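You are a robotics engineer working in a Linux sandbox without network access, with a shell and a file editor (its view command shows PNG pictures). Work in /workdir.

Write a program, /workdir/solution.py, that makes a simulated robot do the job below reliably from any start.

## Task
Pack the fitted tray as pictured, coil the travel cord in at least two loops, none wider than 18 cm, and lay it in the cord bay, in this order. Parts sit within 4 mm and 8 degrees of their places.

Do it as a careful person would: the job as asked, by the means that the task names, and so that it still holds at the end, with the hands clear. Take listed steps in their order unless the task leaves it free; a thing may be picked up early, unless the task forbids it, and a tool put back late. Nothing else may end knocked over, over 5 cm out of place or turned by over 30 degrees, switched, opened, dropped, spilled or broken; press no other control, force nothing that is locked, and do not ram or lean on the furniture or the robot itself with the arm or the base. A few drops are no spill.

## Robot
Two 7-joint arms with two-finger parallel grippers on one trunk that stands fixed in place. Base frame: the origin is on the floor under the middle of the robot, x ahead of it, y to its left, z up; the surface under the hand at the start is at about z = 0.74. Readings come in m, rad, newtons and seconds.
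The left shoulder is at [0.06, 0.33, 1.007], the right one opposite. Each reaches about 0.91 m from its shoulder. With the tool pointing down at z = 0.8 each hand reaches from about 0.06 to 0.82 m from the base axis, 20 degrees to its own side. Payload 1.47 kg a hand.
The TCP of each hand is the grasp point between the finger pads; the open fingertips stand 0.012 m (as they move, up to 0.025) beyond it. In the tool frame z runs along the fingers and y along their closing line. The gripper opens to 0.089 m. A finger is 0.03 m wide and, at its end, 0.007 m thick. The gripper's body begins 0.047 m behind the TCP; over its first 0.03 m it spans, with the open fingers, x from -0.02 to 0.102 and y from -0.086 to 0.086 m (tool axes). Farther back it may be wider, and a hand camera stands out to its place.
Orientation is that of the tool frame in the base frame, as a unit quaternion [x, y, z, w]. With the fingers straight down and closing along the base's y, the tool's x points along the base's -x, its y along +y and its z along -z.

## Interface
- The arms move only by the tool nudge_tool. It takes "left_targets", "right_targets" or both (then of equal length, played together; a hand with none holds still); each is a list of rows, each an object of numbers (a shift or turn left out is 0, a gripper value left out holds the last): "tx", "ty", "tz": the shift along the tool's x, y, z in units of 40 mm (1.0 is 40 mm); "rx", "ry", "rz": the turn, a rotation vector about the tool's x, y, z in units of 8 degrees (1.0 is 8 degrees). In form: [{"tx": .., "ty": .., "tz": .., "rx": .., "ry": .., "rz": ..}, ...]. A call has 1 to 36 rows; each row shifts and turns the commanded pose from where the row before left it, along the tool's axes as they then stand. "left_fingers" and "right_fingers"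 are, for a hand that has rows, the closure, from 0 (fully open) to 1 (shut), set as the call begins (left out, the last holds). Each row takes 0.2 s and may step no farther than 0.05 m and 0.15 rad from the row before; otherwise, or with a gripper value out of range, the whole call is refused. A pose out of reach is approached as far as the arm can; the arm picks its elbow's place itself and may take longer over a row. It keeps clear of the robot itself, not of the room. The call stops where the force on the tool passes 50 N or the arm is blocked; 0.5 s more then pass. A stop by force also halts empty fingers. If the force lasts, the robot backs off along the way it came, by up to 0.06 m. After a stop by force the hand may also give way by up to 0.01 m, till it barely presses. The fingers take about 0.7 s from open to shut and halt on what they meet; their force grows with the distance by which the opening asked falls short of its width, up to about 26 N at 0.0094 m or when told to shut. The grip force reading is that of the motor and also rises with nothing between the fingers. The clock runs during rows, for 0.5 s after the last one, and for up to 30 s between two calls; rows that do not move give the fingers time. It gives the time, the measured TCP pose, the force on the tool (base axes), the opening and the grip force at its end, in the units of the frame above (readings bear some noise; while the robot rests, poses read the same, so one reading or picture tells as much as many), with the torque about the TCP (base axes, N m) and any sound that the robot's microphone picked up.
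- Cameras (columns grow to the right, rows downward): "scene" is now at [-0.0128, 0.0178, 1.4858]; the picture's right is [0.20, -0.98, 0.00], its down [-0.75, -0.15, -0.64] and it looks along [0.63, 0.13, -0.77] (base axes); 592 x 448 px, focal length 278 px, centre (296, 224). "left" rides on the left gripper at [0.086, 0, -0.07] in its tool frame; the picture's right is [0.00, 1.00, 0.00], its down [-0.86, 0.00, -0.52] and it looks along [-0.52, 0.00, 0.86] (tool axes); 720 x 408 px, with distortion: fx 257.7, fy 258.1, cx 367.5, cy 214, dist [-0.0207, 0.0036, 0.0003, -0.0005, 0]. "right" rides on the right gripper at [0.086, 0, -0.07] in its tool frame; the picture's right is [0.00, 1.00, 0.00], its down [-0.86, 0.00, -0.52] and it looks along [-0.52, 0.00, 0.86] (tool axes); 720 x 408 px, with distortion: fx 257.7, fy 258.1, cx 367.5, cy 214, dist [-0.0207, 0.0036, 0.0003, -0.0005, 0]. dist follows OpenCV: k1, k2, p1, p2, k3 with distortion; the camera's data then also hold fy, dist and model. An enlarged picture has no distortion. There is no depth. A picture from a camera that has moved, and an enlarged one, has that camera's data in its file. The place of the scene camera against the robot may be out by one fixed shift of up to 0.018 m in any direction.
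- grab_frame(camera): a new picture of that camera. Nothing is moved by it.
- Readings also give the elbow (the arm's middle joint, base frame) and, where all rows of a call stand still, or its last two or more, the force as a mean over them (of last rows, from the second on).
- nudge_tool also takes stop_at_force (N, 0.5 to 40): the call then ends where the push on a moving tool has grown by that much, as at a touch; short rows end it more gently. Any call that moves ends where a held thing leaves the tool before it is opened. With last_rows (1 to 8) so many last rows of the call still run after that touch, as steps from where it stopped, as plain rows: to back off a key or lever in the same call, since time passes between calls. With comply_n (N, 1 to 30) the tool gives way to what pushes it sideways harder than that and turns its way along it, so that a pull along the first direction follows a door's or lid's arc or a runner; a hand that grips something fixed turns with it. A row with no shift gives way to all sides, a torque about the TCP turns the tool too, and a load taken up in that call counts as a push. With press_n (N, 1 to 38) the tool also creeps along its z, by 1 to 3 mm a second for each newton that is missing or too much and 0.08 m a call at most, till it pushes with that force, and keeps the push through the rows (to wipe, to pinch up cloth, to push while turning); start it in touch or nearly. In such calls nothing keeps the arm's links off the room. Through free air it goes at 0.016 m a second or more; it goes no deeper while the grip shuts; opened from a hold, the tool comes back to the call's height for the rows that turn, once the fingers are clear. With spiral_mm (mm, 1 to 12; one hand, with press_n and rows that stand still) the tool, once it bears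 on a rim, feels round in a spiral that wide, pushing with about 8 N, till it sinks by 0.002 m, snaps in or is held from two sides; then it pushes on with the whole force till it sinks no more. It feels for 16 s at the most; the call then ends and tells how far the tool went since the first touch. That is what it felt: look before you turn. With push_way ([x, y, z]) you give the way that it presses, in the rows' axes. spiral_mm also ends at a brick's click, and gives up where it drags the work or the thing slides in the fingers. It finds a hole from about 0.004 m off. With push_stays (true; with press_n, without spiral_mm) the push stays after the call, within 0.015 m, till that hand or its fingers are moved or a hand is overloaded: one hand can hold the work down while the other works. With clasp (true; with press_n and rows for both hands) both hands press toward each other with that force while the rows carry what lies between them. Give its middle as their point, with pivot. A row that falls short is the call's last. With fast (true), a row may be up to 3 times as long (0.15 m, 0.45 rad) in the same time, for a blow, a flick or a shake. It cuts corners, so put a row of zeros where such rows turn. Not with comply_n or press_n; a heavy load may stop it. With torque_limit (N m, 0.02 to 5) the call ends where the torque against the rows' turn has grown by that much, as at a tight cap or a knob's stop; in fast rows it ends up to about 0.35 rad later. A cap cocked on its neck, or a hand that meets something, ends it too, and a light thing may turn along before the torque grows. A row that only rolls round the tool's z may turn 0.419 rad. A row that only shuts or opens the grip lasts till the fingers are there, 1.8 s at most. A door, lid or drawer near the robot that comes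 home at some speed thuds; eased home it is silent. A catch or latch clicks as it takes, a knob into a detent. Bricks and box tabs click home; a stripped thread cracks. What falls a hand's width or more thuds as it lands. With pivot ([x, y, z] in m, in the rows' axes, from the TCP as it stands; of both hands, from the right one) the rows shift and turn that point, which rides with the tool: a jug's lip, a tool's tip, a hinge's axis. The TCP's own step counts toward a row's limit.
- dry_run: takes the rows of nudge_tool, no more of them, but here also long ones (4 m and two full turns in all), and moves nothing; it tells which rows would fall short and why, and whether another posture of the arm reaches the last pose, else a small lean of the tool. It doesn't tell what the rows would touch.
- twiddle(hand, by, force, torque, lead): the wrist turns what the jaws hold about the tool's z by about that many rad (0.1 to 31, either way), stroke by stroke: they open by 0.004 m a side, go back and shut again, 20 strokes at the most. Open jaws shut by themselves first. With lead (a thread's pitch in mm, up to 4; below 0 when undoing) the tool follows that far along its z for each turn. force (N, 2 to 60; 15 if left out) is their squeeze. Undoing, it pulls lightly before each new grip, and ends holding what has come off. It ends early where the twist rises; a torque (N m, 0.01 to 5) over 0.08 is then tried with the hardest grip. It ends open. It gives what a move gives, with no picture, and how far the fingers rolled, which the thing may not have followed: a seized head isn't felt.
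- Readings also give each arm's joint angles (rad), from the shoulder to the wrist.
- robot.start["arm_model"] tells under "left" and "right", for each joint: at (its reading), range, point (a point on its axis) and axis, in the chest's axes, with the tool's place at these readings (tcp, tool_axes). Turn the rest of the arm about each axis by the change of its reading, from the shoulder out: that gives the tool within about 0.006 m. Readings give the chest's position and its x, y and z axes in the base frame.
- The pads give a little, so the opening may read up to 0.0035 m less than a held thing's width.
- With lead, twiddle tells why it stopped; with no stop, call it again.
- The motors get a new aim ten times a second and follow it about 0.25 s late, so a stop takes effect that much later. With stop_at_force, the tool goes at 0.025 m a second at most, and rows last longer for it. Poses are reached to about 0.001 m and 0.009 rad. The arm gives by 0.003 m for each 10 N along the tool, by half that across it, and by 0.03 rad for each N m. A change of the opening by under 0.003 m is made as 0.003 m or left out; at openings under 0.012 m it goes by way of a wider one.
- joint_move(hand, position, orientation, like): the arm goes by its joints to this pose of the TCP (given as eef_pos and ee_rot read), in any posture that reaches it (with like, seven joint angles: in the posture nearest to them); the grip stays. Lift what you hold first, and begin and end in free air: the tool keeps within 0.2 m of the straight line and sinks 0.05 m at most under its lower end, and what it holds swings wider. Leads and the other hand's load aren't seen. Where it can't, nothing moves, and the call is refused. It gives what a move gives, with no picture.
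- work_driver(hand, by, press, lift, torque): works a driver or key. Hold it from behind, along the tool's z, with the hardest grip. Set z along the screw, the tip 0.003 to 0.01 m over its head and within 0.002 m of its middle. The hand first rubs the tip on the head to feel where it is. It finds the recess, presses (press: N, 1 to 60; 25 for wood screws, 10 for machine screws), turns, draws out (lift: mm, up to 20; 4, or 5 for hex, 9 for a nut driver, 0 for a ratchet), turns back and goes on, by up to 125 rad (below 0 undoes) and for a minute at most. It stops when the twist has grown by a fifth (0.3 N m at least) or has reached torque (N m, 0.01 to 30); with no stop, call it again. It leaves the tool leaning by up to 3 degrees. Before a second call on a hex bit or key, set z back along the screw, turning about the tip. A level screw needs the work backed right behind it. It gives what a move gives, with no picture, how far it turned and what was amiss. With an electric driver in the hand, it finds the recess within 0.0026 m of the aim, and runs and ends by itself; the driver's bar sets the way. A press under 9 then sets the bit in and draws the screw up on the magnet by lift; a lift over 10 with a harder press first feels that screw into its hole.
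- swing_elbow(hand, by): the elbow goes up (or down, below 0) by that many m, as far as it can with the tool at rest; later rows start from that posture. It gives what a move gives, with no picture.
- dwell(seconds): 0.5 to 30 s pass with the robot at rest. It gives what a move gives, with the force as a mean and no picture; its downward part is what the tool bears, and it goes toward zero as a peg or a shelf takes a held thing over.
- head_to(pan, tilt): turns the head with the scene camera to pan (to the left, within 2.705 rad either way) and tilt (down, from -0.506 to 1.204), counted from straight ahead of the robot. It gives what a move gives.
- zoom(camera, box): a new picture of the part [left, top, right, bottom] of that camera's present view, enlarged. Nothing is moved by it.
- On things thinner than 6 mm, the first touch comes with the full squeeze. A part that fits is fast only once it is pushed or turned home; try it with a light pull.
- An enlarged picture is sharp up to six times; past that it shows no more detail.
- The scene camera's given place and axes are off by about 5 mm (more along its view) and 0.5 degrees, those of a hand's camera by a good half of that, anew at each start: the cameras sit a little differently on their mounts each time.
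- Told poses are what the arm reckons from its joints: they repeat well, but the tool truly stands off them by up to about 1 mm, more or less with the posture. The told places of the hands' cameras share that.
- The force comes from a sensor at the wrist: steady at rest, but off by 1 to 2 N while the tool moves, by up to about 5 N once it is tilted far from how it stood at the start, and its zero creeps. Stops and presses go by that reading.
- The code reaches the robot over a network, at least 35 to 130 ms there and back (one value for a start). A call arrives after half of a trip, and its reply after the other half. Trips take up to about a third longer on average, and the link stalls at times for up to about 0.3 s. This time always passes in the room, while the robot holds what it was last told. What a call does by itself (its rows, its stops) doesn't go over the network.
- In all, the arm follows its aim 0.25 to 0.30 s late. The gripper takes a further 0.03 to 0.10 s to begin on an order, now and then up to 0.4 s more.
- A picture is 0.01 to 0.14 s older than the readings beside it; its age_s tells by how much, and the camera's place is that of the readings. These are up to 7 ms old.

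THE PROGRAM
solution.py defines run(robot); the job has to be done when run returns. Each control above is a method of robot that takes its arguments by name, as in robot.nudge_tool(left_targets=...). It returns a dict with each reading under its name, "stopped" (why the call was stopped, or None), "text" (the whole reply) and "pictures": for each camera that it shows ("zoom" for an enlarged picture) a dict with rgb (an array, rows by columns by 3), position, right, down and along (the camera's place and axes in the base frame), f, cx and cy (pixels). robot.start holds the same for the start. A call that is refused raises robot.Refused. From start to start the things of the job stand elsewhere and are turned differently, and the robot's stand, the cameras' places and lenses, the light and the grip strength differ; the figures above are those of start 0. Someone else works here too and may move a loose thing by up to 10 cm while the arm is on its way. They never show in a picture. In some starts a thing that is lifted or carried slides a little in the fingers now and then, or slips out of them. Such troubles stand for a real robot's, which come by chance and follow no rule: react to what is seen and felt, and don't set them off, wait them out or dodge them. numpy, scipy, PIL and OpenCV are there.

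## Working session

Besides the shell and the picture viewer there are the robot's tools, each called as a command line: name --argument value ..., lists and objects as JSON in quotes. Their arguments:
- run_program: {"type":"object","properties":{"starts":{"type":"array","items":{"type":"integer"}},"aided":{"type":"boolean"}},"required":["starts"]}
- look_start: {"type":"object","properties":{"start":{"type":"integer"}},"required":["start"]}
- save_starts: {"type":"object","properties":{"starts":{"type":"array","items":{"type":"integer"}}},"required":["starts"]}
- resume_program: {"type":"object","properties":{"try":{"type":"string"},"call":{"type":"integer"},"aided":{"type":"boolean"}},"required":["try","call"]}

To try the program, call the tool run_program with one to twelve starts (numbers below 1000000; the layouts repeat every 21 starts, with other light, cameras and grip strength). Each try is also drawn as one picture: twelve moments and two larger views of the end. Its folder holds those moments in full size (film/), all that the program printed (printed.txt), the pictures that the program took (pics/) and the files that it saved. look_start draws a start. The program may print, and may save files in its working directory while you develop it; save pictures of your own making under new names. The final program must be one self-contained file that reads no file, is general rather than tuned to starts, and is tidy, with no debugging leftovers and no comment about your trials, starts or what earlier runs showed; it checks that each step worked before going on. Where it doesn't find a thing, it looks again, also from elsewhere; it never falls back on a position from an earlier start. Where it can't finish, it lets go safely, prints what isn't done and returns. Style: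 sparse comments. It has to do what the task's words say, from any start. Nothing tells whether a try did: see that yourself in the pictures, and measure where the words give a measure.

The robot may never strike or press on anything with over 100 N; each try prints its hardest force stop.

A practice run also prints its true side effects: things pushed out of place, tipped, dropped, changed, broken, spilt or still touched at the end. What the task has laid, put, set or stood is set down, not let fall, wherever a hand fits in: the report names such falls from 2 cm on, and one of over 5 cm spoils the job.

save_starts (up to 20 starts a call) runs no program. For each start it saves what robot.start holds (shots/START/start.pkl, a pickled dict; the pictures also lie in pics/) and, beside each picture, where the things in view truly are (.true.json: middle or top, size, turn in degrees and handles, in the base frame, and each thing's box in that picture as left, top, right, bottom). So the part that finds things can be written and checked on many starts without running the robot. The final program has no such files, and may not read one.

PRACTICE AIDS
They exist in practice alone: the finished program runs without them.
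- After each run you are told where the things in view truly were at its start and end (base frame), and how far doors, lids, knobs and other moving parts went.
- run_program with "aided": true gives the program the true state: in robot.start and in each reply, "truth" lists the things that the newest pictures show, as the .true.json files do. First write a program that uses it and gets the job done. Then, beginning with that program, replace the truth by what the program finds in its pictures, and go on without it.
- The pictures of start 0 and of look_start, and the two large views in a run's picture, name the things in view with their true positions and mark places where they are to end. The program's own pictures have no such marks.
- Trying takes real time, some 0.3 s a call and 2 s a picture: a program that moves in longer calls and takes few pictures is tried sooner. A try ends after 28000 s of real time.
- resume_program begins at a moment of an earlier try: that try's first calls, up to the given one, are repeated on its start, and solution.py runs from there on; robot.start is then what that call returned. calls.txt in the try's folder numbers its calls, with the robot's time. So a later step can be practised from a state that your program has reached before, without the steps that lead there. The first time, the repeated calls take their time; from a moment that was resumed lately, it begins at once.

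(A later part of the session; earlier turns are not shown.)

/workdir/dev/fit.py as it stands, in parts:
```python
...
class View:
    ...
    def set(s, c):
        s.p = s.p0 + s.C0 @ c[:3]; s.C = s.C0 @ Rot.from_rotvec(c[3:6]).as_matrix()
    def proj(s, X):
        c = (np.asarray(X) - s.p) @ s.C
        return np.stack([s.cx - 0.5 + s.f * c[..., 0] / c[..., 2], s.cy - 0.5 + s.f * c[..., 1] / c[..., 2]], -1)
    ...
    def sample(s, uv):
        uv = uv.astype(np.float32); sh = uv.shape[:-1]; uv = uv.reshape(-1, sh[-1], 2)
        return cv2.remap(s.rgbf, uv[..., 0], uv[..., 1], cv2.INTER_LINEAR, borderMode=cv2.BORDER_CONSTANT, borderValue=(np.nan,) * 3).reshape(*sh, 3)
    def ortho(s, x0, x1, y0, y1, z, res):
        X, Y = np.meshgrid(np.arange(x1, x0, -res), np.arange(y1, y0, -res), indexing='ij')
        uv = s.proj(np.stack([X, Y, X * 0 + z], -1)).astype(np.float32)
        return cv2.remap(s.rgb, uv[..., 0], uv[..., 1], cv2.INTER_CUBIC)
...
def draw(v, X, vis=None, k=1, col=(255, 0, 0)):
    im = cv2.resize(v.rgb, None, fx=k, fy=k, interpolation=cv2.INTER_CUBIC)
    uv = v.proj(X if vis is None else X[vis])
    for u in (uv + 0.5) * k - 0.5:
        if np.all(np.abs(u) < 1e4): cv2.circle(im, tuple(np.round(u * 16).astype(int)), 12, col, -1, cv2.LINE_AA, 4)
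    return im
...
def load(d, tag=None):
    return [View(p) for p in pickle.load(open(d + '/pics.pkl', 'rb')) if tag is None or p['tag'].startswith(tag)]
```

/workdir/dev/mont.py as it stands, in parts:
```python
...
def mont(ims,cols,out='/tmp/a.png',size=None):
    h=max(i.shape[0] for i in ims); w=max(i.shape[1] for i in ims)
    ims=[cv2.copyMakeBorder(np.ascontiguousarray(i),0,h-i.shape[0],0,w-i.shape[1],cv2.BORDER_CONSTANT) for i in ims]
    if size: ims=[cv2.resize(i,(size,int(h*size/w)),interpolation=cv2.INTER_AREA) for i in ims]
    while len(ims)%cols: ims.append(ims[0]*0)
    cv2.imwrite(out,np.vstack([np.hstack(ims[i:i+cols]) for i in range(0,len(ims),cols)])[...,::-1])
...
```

View /tmp/a.png

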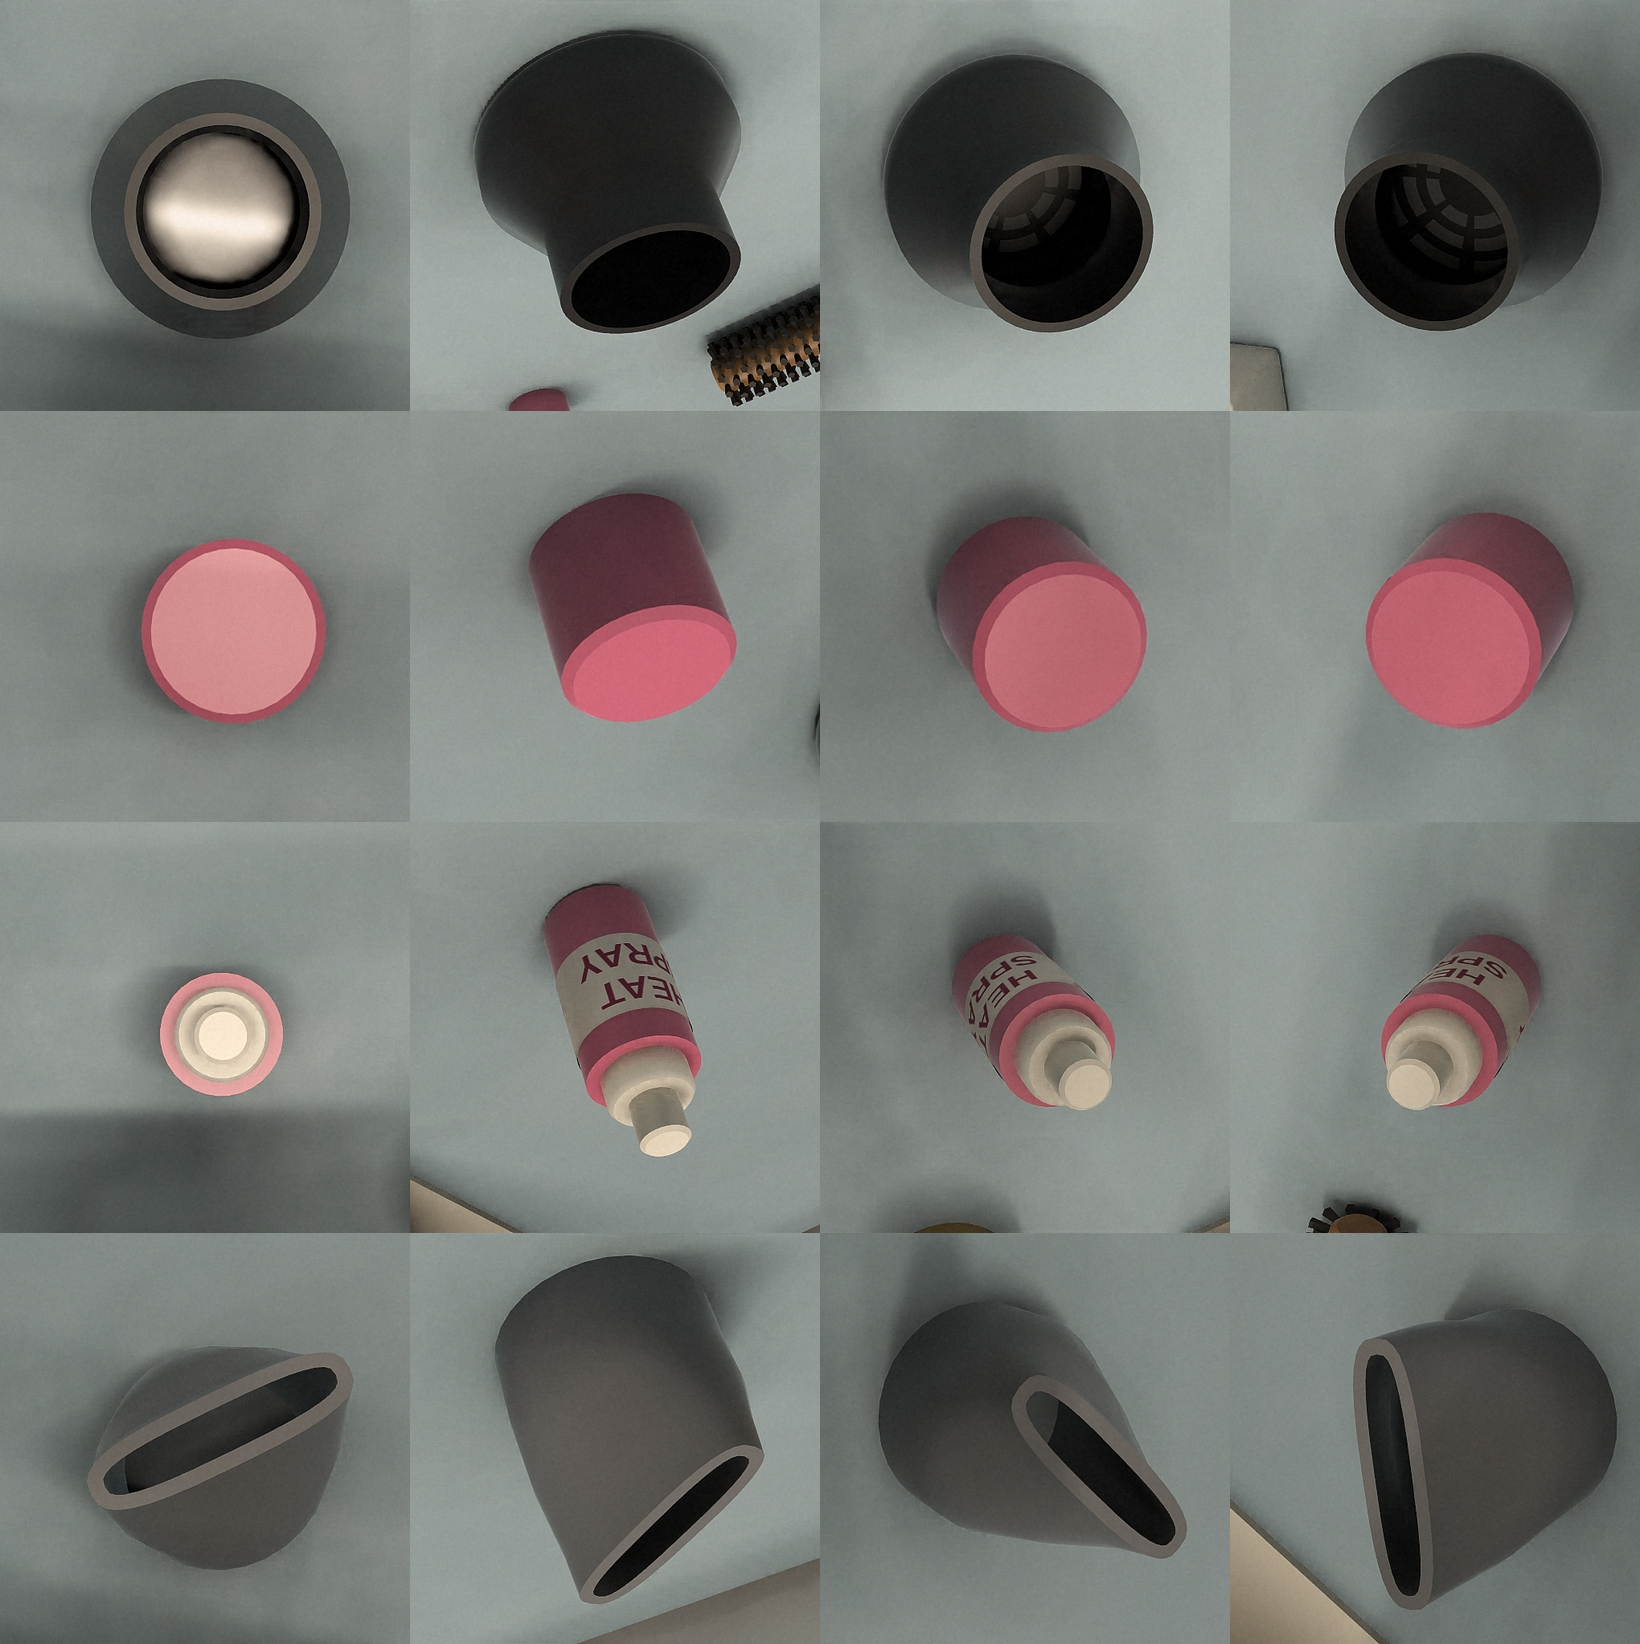

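View /tmp/b.png

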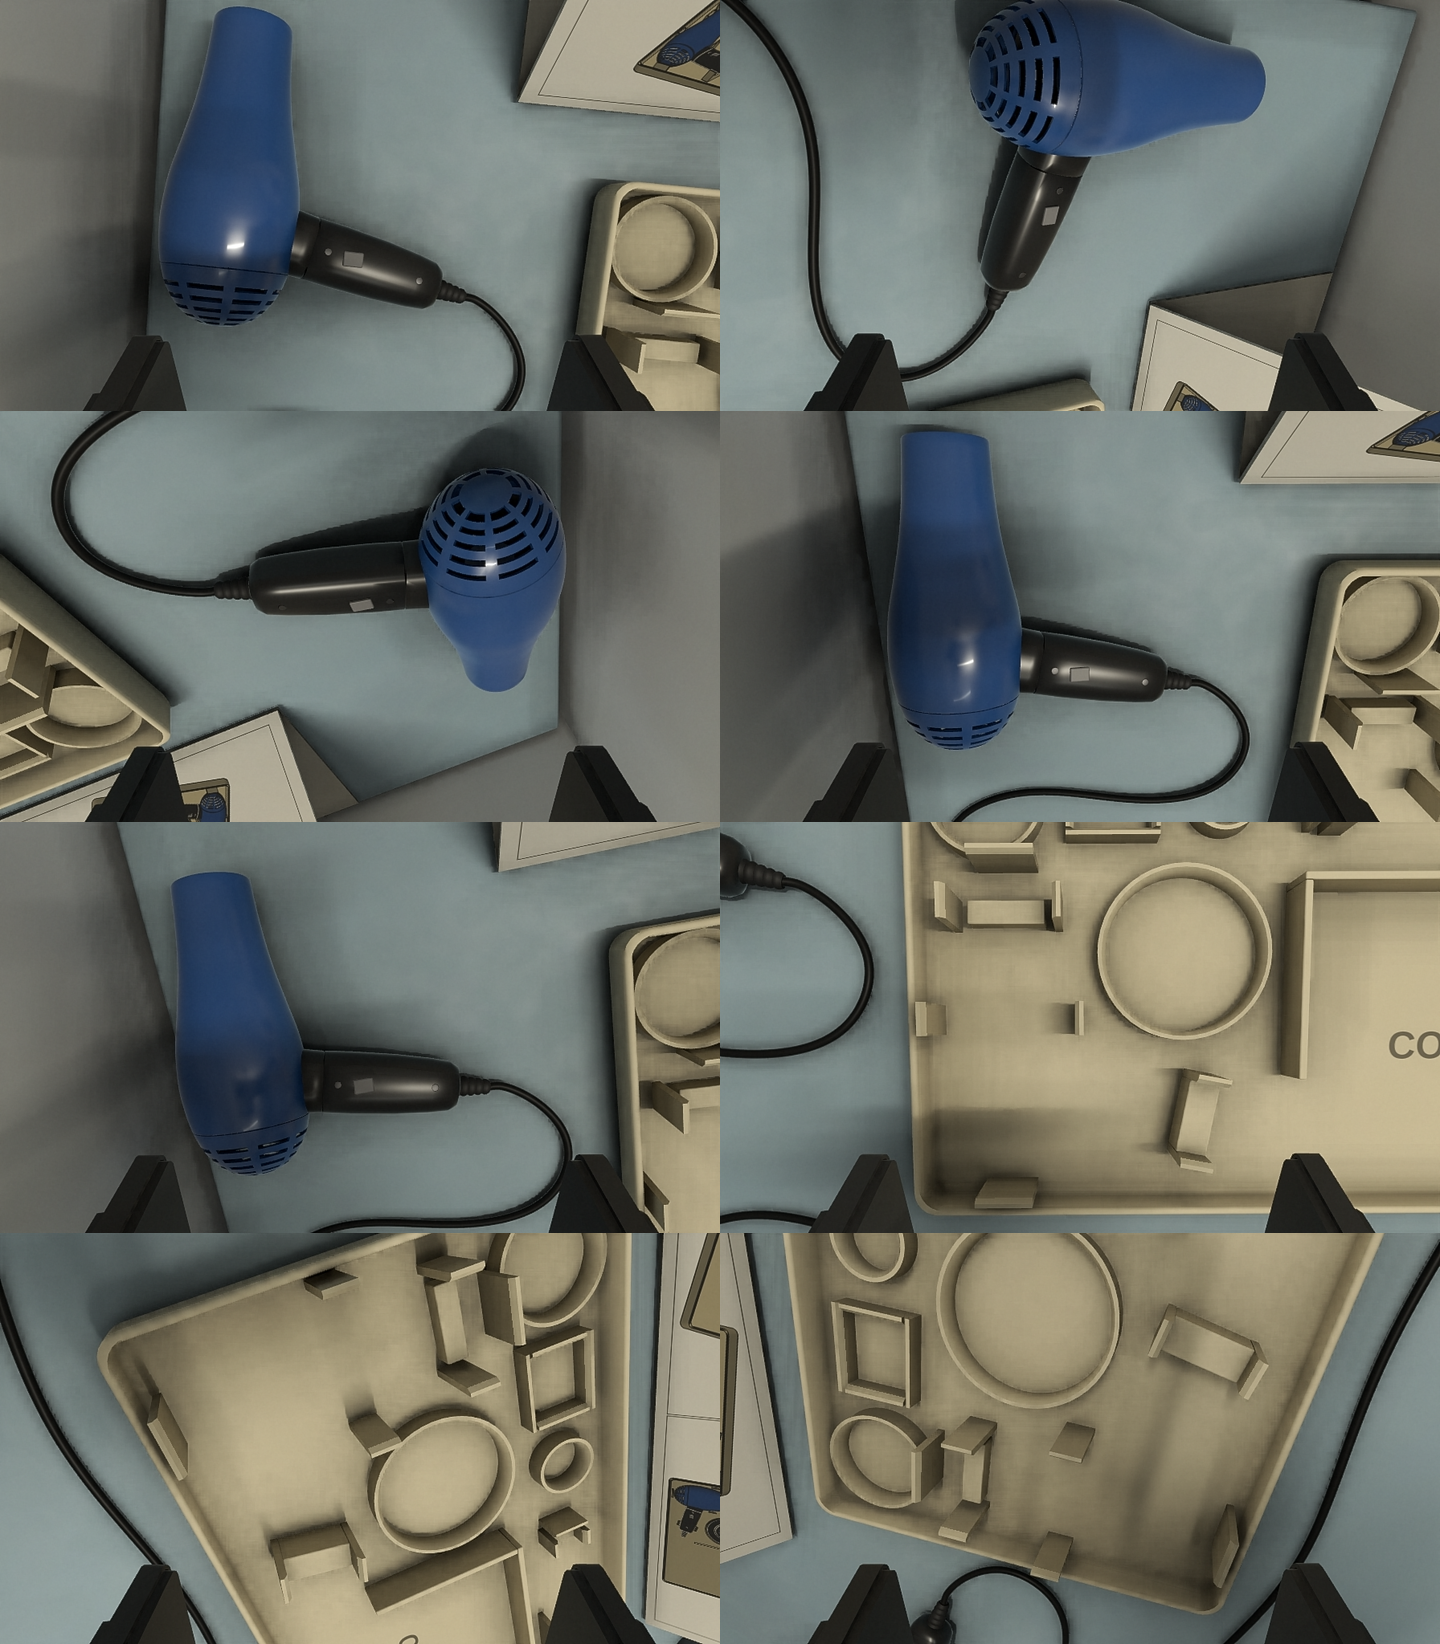

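View /tmp/c.png

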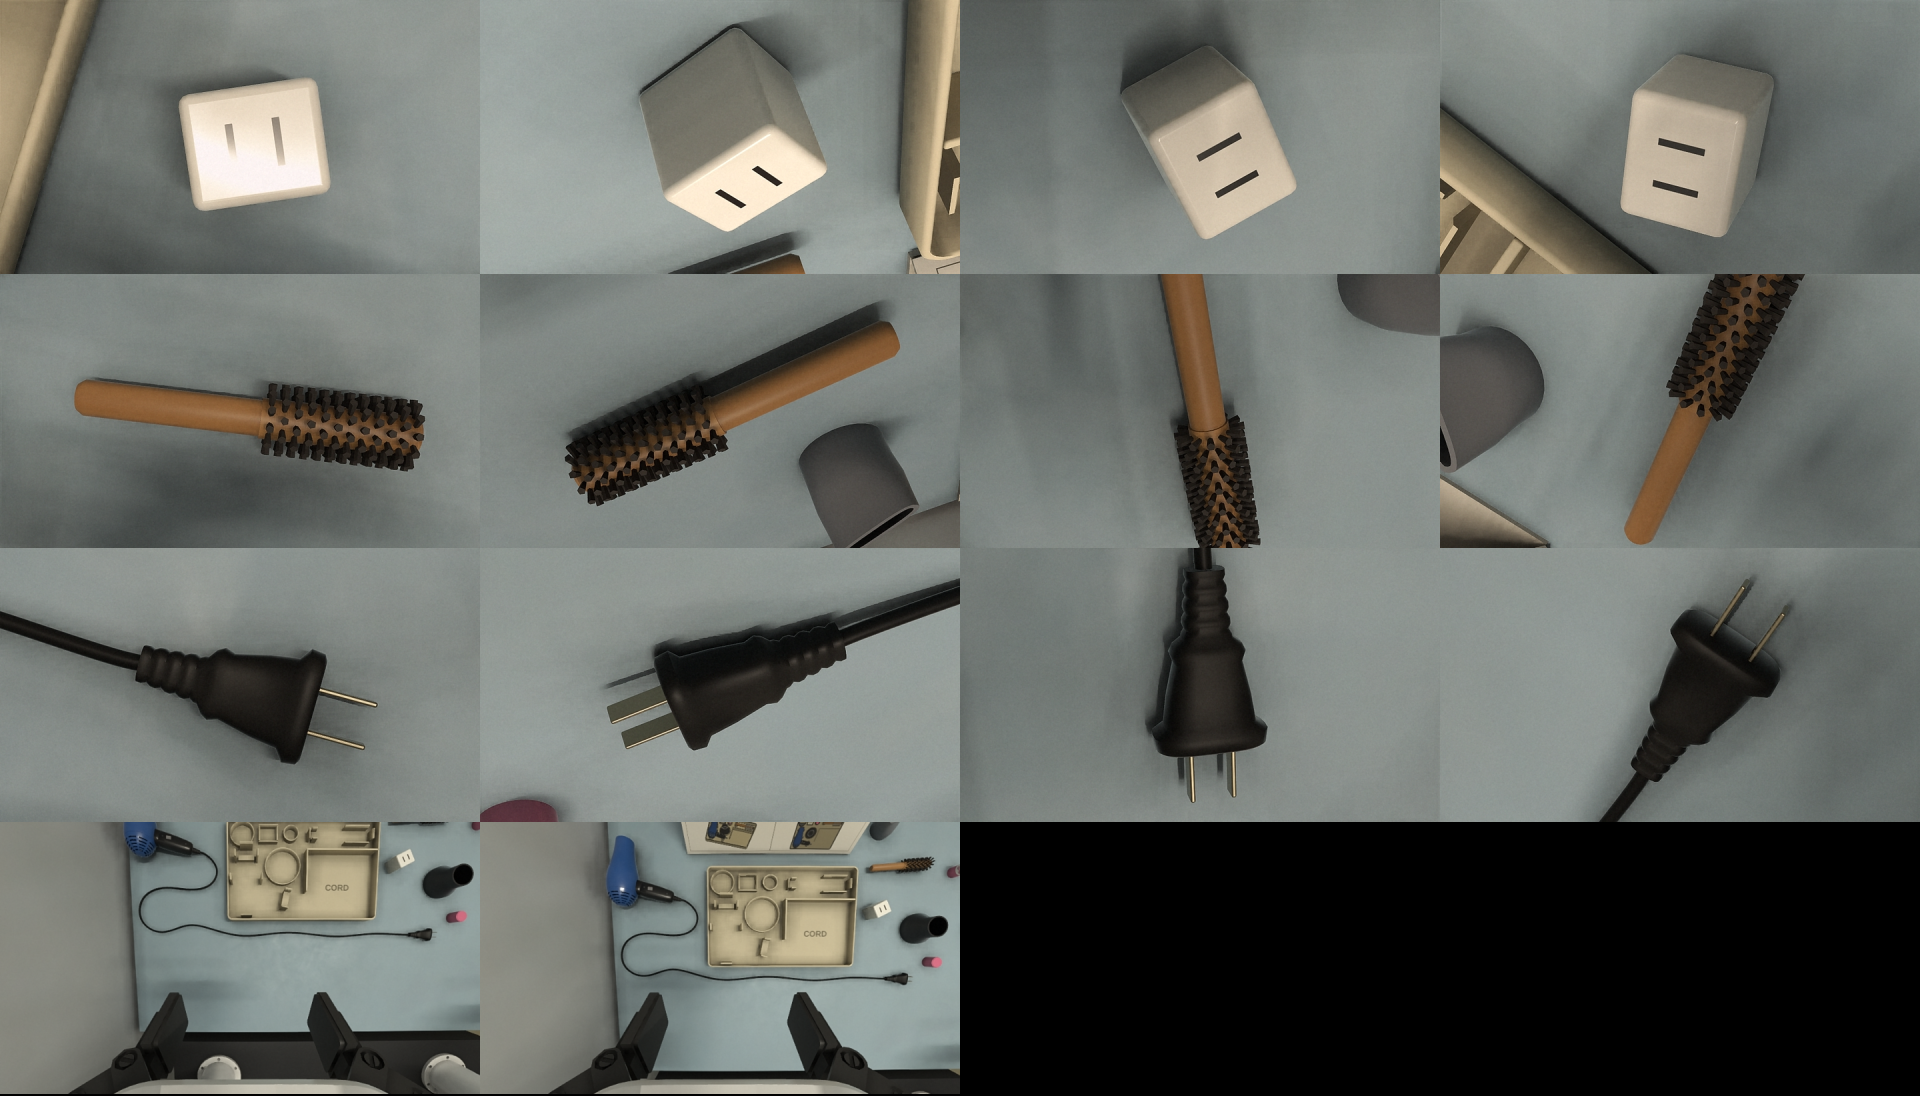

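```bash
cd /workdir; cat > dev/shape.py <<'E'
from fit import *; from mont import mont
MC=Rot.from_matrix(np.array([[0,1,0],[-0.8565,0,-0.5161],[-0.5161,0,0.8565]]).T).as_matrix()
CAL={'left':np.array([-2.0,0.8,-8.1,0.7,-0.3,2.3])/1000,'right':np.array([-3.2,-0.4,3.5,-0.3,-0.9,-4.3])/1000}
def loadc(d,tag=None,cal=CAL):
    V=load(d,tag)
    for v in V:
        if v.hand=='scene': continue
        v.R=v.C0@MC.T; v.p0=v.tcp+v.R@[0.086,0,-0.07]; v.set(cal[v.hand])
    return V
def ring(z,a,b=None,e=2.0,n=48,c=(0,0)):
    t=np.arange(n)*2*np.pi/n; b=a if b is None else b
    return np.c_[c[0]+a*np.sign(np.cos(t))*np.abs(np.cos(t))**(2/e),c[1]+b*np.sign(np.sin(t))*np.abs(np.sin(t))**(2/e),np.full(n,z)]
def loft(rings): return [np.r_[a,b] for a,b in zip(rings,rings[1:])]
def outline(v,pieces,step,free=0):
    H=[]
    for V in pieces:
        uv=v.proj(V); a=cv2.convexHull(uv.astype(np.float32),returnPoints=False)[:,0]; b=np.roll(a,-1)
        d=uv[b]-uv[a]; L=np.linalg.norm(d,axis=1)+1e-9; n=np.c_[d[:,1],-d[:,0]]/L[:,None]
        H.append((uv,a,b,L,n))
    out=[];off=0
    for i,(uv,a,b,L,n) in enumerate(H):
        c=np.r_[0,np.cumsum(L)]; s=np.arange(step/2,c[-1],step); k=np.searchsorted(c,s)-1; t=(s-c[k])/L[k]
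        p=uv[a[k]]*(1-t[:,None])+uv[b[k]]*t[:,None]; ok=np.ones(len(p),bool)
        if i<len(H)-free:
          for j,(u2,a2,b2,L2,n2) in enumerate(H):
            if j!=i: ok&=((p+0.6*n[k])@n2.T-(u2[a2]*n2).sum(1)).max(1)>0
        out.append((off+a[k][ok],off+b[k][ok],t[ok],n[k][ok])); off+=len(uv)
    return [np.concatenate(x) for x in zip(*out)]
def search2(v,uv,n,reach,mingrad=2):
    k=np.arange(-reach,reach+.01,.5); S=v.sample(uv[:,None]+k[None,:,None]*n[:,None])
    g=np.linalg.norm(S[:,2:]-S[:,:-2],axis=2)/1.7; bad=np.isnan(g).any(1); g=np.nan_to_num(g)
    i=np.clip((g*np.exp(-.5*(k[1:-1]/reach)**2)).argmax(1),1,g.shape[1]-2); r=np.arange(len(uv))
    a,b,c=g[r,i-1],g[r,i],g[r,i+1]; ok=(b>mingrad)&(b>=a)&(b>=c)&~bad
    d=k[1:-1][i]+.5*np.clip(.5*(a-c)/(a-2*b+c-1e-9),-1,1)
    return uv+d[:,None]*n,ok
def sfit(views,build,P,free,reaches,nfree=0,step=5,reg=100):
    P={k:np.atleast_1d(np.array(x,float)) for k,x in P.items()}
    def unpack(x):
        i=0
        for k in free: P[k]=x[i:i+len(P[k])].copy(); i+=len(P[k])
    for reach in reaches:
        x0=np.concatenate([P[k] for k in free]); M=[]
        for j,v in enumerate(views):
            pc=build(P,j); W=np.concatenate(pc); a,b,t,n=outline(v,pc,step,nfree); t=t[:,None]
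            m,ok=search2(v,v.proj(W[a]*(1-t)+W[b]*t),n,reach); M.append((a[ok],b[ok],t[ok],n[ok],m[ok]))
        def res(x):
            unpack(x); o=[]
            for j,(v,(a,b,t,n,m)) in enumerate(zip(views,M)):
                W=np.concatenate(build(P,j)); o.append(((v.proj(W[a]*(1-t)+W[b]*t)-m)*n).sum(1))
            return np.concatenate(o+[(x-x0)*reg])
        r=least_squares(res,x0,loss='cauchy',f_scale=max(.5,reach/6),x_scale=.001,max_nfev=8); unpack(r.x)
    print('n',len(r.fun),'med',np.median(np.abs(r.fun)).round(3),'inl',(np.abs(r.fun)<1).mean().round(2))
    return P
def show(views,build,P,nfree=0):
    ims=[]
    for j,v in enumerate(views):
        pc=build(P,j); W=np.concatenate(pc); a,b,t,n=outline(v,pc,6,nfree); t=t[:,None]
        ims.append(draw(v,W[a]*(1-t)+W[b]*t,col=(0,255,0)))
    return ims
def pr(P): print({k:(x*1000).round(2).tolist() for k,x in P.items()})
def Rz(a): return Rot.from_euler('z',a).as_matrix()
E
cat > dev/parts1.py <<'E'
from shape import *
A=loadc('runs/006_start0'); ims=[]
def lathe(P,j):
    rs=[ring(z,r) for z,r in zip(P['z'],P['r'])]
    return [p+np.r_[P['c'],0.74]+np.r_[P['d'][2*j:2*j+2],0] for p in loft(rs)+[rs[-1]]]
for tag,c,z,r in (('diffuser bowl',[.6,-.26],[0,.004,.012,.02,.028,.036,.056],[.04,.04,.0385,.0355,.031,.0255,.025]),
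                  ('heat spray cap',[.511,-.308],[0,.0225,.024],[.014,.014,.0126]),
                  ('heat spray',[.748,-.352],[0,.0485,.05,.0501,.057,.058,.0581,.069,.07],[.014,.014,.0125,.0103,.0103,.009,.0055,.0055,.0048])):
    V=[v for v in A if v.tag==tag]; P=dict(c=c,z=z,r=r,d=np.zeros(8))
    P=sfit(V,lathe,P,['c'],[10,6],1); P=sfit(V,lathe,P,['d'],[6],1); P=sfit(V,lathe,P,['d','r'],[8,5,3],1); P=sfit(V,lathe,P,['d','r','z'],[3,3],1,reg=600); pr(P); ims+=show(V,lathe,P,1)
def noz(P,j):
    rs=[ring(z,a,b,2+e*100) for z,a,b,e in zip(P['z'],P['a'],P['b'],P['e'])]
    return [p@Rz(P['yaw'][0]*30).T+np.r_[P['c'],0.74]+np.r_[P['d'][2*j:2*j+2],0] for p in loft(rs)+[rs[-1]]]
V=[v for v in A if v.tag=='styling nozzle']
P=dict(c=[.854,-.149],yaw=np.radians(129)/30,z=[0,.016,.026,.036,.046,.054],a=[.0255,.0255,.026,.027,.028,.028],b=[.0255,.0255,.021,.014,.008,.007],e=[0,0,.002,.005,.01,.01],d=np.zeros(8))
P=sfit(V,noz,P,['c'],[12,6],1); P=sfit(V,noz,P,['d','a','b','yaw','e'],[8,5,3,3],1);P=sfit(V,noz,P,['d','a','b','yaw','e','z'],[3,3],1,reg=600); pr(P); ims+=show(V,noz,P,1)
mont([i[:,155:565] for i in ims],4,size=330)
E
python3 dev/parts1.py
```

```text
n 1135 med 1.896 inl 0.22
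n 1078 med 1.208 inl 0.44
n 1497 med 0.205 inl 0.92
n 1526 med 0.161 inl 0.96
{'c': [598.97, -259.91], 'z': [-1.45, 2.33, 12.62, 17.02, 27.76, 35.6, 54.84], 'r': [40.14, 41.68, 40.19, 37.08, 29.16, 25.61, 25.62], 'd': [0.11, -0.55, 0.53, -0.41, 0.28, -0.52, -0.27, 0.18]}
n 961 med 0.864 inl 0.59
n 1038 med 0.361 inl 0.81
n 1001 med 0.142 inl 0.96
n 1030 med 0.126 inl 0.99
{'c': [509.05, -308.02], 'z': [-1.89, 21.27, 22.84], 'r': [14.12, 14.09, 12.57], 'd': [0.16, -0.06, 1.19, -0.42, 0.14, -0.55, 0.05, 0.82]}
n 691 med 0.973 inl 0.51
n 701 med 0.556 inl 0.68
n 753 med 0.211 inl 0.89
n 814 med 0.144 inl 0.9
{'c': [747.07, -351.75], 'z': [0.68, 49.21, 50.0, 50.09, 57.24, 58.18, 58.1, 68.94, 70.19], 'r': [13.93, 14.06, 14.0, 10.01, 10.41, 9.98, 5.49, 6.03, 5.01], 'd': [-0.07, 0.18, -1.45, 0.19, 0.32, 0.42, -0.23, -0.74]}
n 1201 med 1.065 inl 0.48
n 1249 med 0.225 inl 0.97
n 1275 med 0.18 inl 0.97
{'c': [852.01, -148.53], 'yaw': [75.05], 'z': [-1.23, 14.39, 26.63, 34.52, 43.36, 52.98], 'a': [25.52, 25.44, 27.25, 27.6, 27.95, 28.01], 'b': [25.53, 25.61, 20.04, 15.51, 10.41, 7.53], 'e': [-0.03, -0.13, 3.23, 5.62, 6.95, 9.93], 'd': [-0.01, -0.12, 0.85, 0.24, 0.6, -0.18, 0.27, 0.19]}/workdir/dev/shape.py:12: RuntimeWarning: divide by zero encountered in power
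  return np.c_[c[0]+a*np.sign(np.cos(t))*np.abs(np.cos(t))**(2/e),c[1]+b*np.sign(np.sin(t))*np.abs(np.sin(t))**(2/e),np.full(n,z)]
/workdir/dev/shape.py:12: RuntimeWarning: invalid value encountered in multiply
  return np.c_[c[0]+a*np.sign(np.cos(t))*np.abs(np.cos(t))**(2/e),c[1]+b*np.sign(np.sin(t))*np.abs(np.sin(t))**(2/e),np.full(n,z)]
```

View /tmp/a.png

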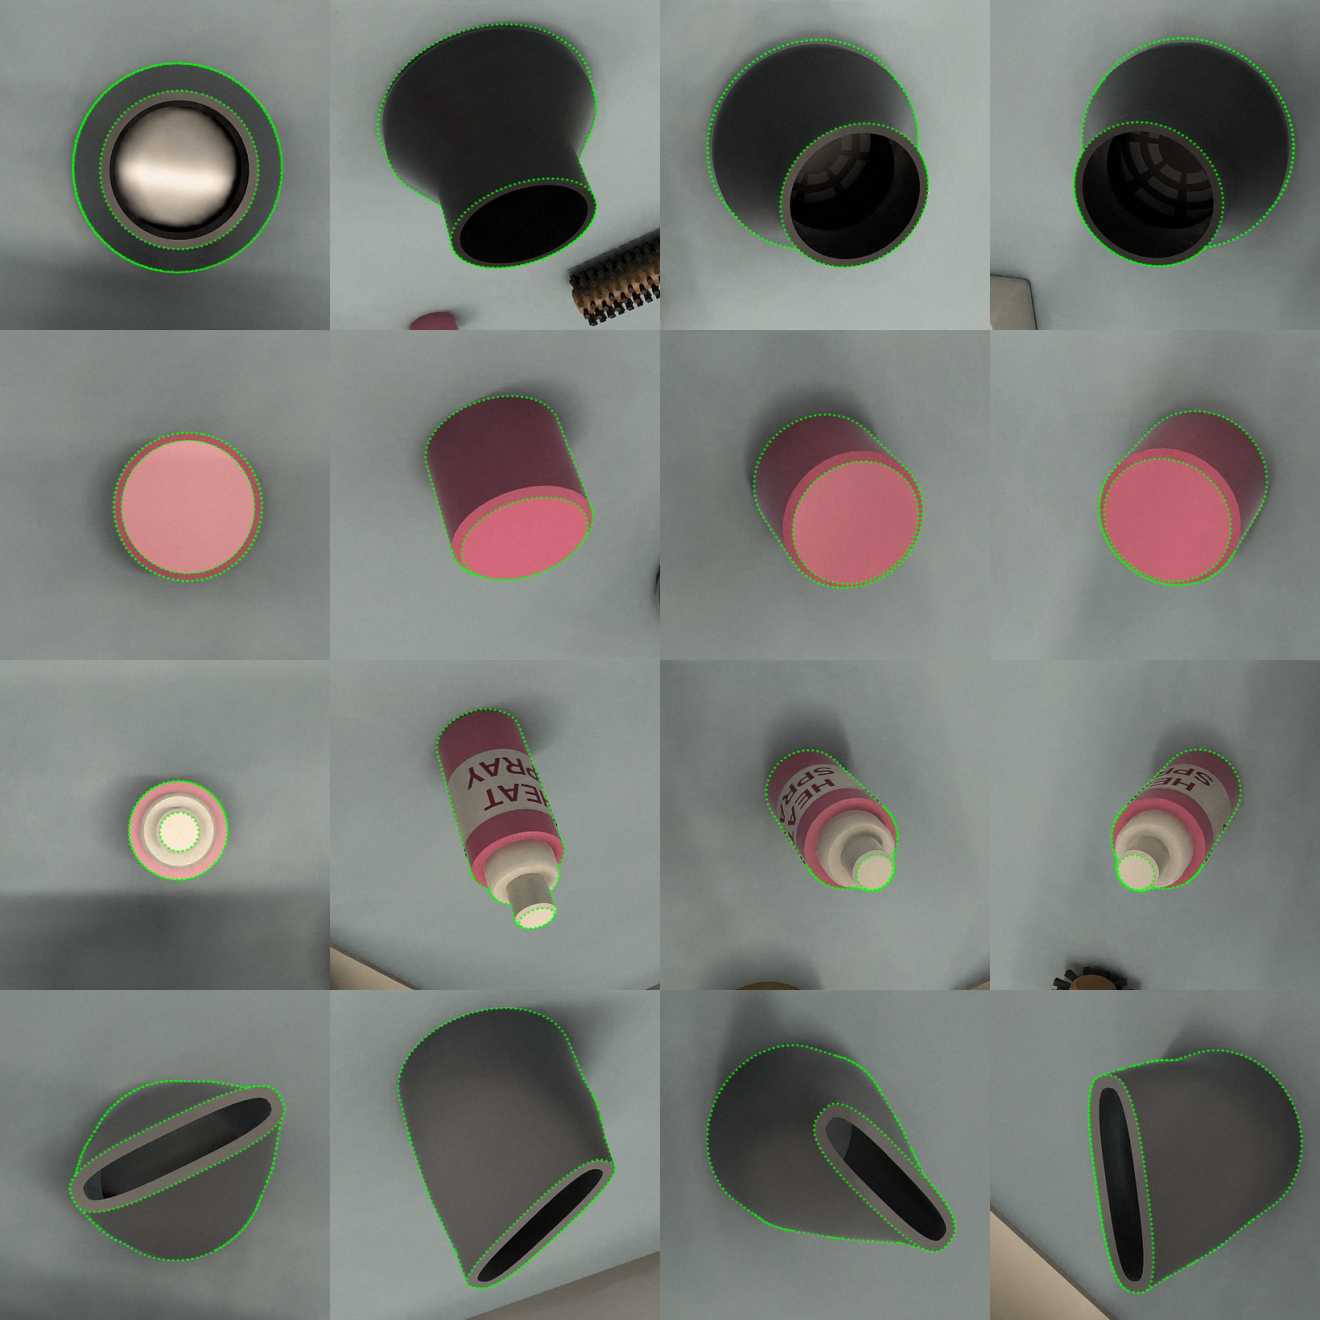

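```bash
cd /workdir; cat > dev/parts2.py <<'E'
from shape import *
A=loadc('runs/006_start0'); ims=[]
AX=np.array([[0,0,1],[1,0,0],[0,1,0.]])   # loft z -> x
def dryer(P,j):
    bar=[p@AX.T for p in loft([ring(z,r,n=32) for z,r in zip(P['z'],P['r'])])]
    hx,ha=P['hp']; Rh=Rz(-np.pi/2-ha*10)
    han=[(p@AX.T)@Rh.T+[hx,0,0] for p in loft([ring(z,a,b,e,n=32) for z,a,b,e in zip(P['hz'],P['ha'],P['hb'],[2+100*P['e'][0]]*4+[2,2,2])])]
    R=Rot.from_rotvec(P['rot']*10).as_matrix()
    return [p@R.T+P['c']+np.r_[P['d'][2*j:2*j+2],0] for p in bar+han]
V=[v for v in A if v.tag=='dryer']
P=dict(c=[.65,.504,.778],rot=[.012,.003,-.003],z=[0,.003,.01,.02,.032,.06,.08,.1,.12,.14,.162],r=[.01,.017,.026,.032,.0355,.036,.034,.028,.023,.021,.02],
  hp=[.055,.017],hz=[.025,.05,.10,.118,.12,.135],ha=[.017,.017,.016,.012,.006,.004],hb=[.015,.015,.014,.011,.006,.004],e=.007,d=np.zeros(10))
P=sfit(V,dryer,P,['c','rot','hp'],[25,15,8],step=8,reg=30);P=sfit(V,dryer,P,['c','rot','hp','r','ha','hb'],[8,5,3],step=8)
P=sfit(V,dryer,P,['c','rot','hp','r','ha','hb','hz','e','d'],[4,3,3],step=8,reg=300); pr(P); ims+=show(V,dryer,P)[:4]
def brush(P,j):
    pc=[p@AX.T for p in loft([ring(z,r,n=32) for z,r in zip(P['z'],P['r'])])]
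    R=Rot.from_euler('ZY',P['rot']*10).as_matrix()
    return [p@R.T+P['c']+np.r_[P['d'][2*j:2*j+2],0] for p in pc]
V=[v for v in A if v.tag=='round brush']
P=dict(c=[.757,-.195,.755],rot=[-.1484,0],z=[-.075,-.073,.007,.0071,.075],r=[.006,.008,.008,.016,.016],d=np.zeros(8))
P=sfit(V,brush,P,['c','rot'],[10,6]);P=sfit(V,brush,P,['c','rot','r','z','d'],[5,3,3],reg=300); pr(P); ims+=show(V,brush,P)[:2]
def ada(P,j):
    def rr(z,a,b,r):
        t=np.linspace(0,np.pi/2,5); return np.concatenate([np.c_[sx*(a-r+r*np.cos(t)),sy*(b-r+r*np.sin(t)),0*t+z] for sx in(-1,1) for sy in(-1,1)])
    a,b,r=P['s']; q=.3*r
    pc=[np.r_[rr(q,a-q,b-q,r-q),rr(r,a,b,r),rr(.04-r,a,b,r),rr(.04-q,a-q,b-q,r-q),rr(.04,a-r,b-r,0)]]
    return [p@Rz(P['yaw'][0]*30).T+P['c']+np.r_[P['d'][2*j:2*j+2],0] for p in pc]
V=[v for v in A if v.tag=='plug adapter']
P=dict(c=[.644,-.136,.74],yaw=np.radians(-63)/30,s=[.019,.016,.003],d=np.zeros(8))
P=sfit(V,ada,P,['c','yaw'],[10,6]);P=sfit(V,ada,P,['c','yaw','s','d'],[5,3,3],reg=300); pr(P); ims+=show(V,ada,P)[:2]
def plug(P,j):
    pc=[p@AX.T for p in loft([ring(z,a,b,e,n=32) for z,a,b,e in zip(P['z'],P['a'],P['b'],[2,2,2.4,2.8,3,3])])]
    R=Rot.from_euler('ZY',P['rot']*10).as_matrix()
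    return [p@R.T+P['c']+np.r_[P['d'][2*j:2*j+2],0] for p in pc]
V=[v for v in A if v.tag=='travel dryer plug']
P=dict(c=[.464,-.223,.748],rot=[-.157,-.006],z=[-.0345,-.016,-.013,.012,.013,.018],a=[.005,.007,.01,.015,.017,.017],b=[.005,.0065,.007,.008,.009,.009],d=np.zeros(8))
P=sfit(V,plug,P,['c','rot'],[12,6]);P=sfit(V,plug,P,['c','rot','a','b','z','d'],[6,4,3],reg=300); pr(P); ims+=show(V,plug,P)[:1]
mont(ims,3,size=560)
O=loadc('runs/005_start0','tray')[:5]+[v for v in A if v.tag=='cradle']
ims=[]
for z in (0.756,0.770,0.776,0.783):
    I=np.array([v.ortho(0.495,0.755,-0.085,0.305,z,0.0005) for v in O]).astype(float); I[I.sum(3)<130]=np.nan
    ims.append(np.clip((np.nan_to_num(np.nanmean(I,0))-60)*1.9,0,255).astype(np.uint8))
mont(ims,2,'/tmp/b.png')
E
python3 dev/parts2.py 2>&1 | grep -v -e Warn -e "^  "
```

```text
n 731 med 1.256 inl 0.43
n 670 med 0.388 inl 0.83
n 706 med 0.33 inl 0.85
{'c': [653.01, 503.32, 782.41], 'rot': [24.06, 14.01, -2.2], 'z': [0.0, 3.0, 10.0, 20.0, 32.0, 60.0, 80.0, 100.0, 120.0, 140.0, 162.0], 'r': [8.53, 16.78, 24.06, 29.87, 34.54, 36.65, 33.64, 28.92, 25.13, 21.9, 20.68], 'hp': [54.03, 19.68], 'hz': [25.0, 51.79, 100.0, 118.86, 120.08, 136.19], 'ha': [16.81, 17.79, 16.43, 13.14, 6.54, 5.01], 'hb': [14.07, 14.83, 13.85, 12.71, 7.9, 3.98], 'e': [8.35], 'd': [-0.1, -0.07, 0.49, -0.01, 0.79, 0.37, -0.29, -0.08, -0.52, 0.09]}
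n 800 med 0.745 inl 0.58
n 772 med 0.207 inl 0.93
{'c': [756.01, -195.49, 755.52], 'rot': [-148.97, 0.23], 'z': [-75.23, -72.28, 6.91, 7.03, 74.57], 'r': [6.0, 7.95, 7.98, 15.68, 15.61], 'd': [0.31, -0.14, -0.97, 0.15, 0.27, 0.46, 0.0, -0.39]}
n 621 med 0.455 inl 0.74
n 616 med 0.203 inl 0.94
{'c': [643.43, -135.76, 738.9], 'yaw': [-36.77], 's': [19.08, 16.04, 2.71], 'd': [-0.03, -0.31, 0.41, 0.26, 0.14, -0.44, -0.3, 0.48]}
n 556 med 1.635 inl 0.36
n 544 med 0.346 inl 0.8
{'c': [462.74, -222.83, 748.43], 'rot': [-157.45, -5.58], 'z': [-33.81, -15.29, -13.1, 10.58, 13.34, 17.85], 'a': [5.45, 6.91, 9.63, 13.4, 16.88, 16.33], 'b': [5.18, 7.02, 7.82, 9.65, 11.26, 8.86], 'd': [-0.16, -0.18, -0.82, -0.31, 0.44, 0.64, 0.21, -0.21]}
```

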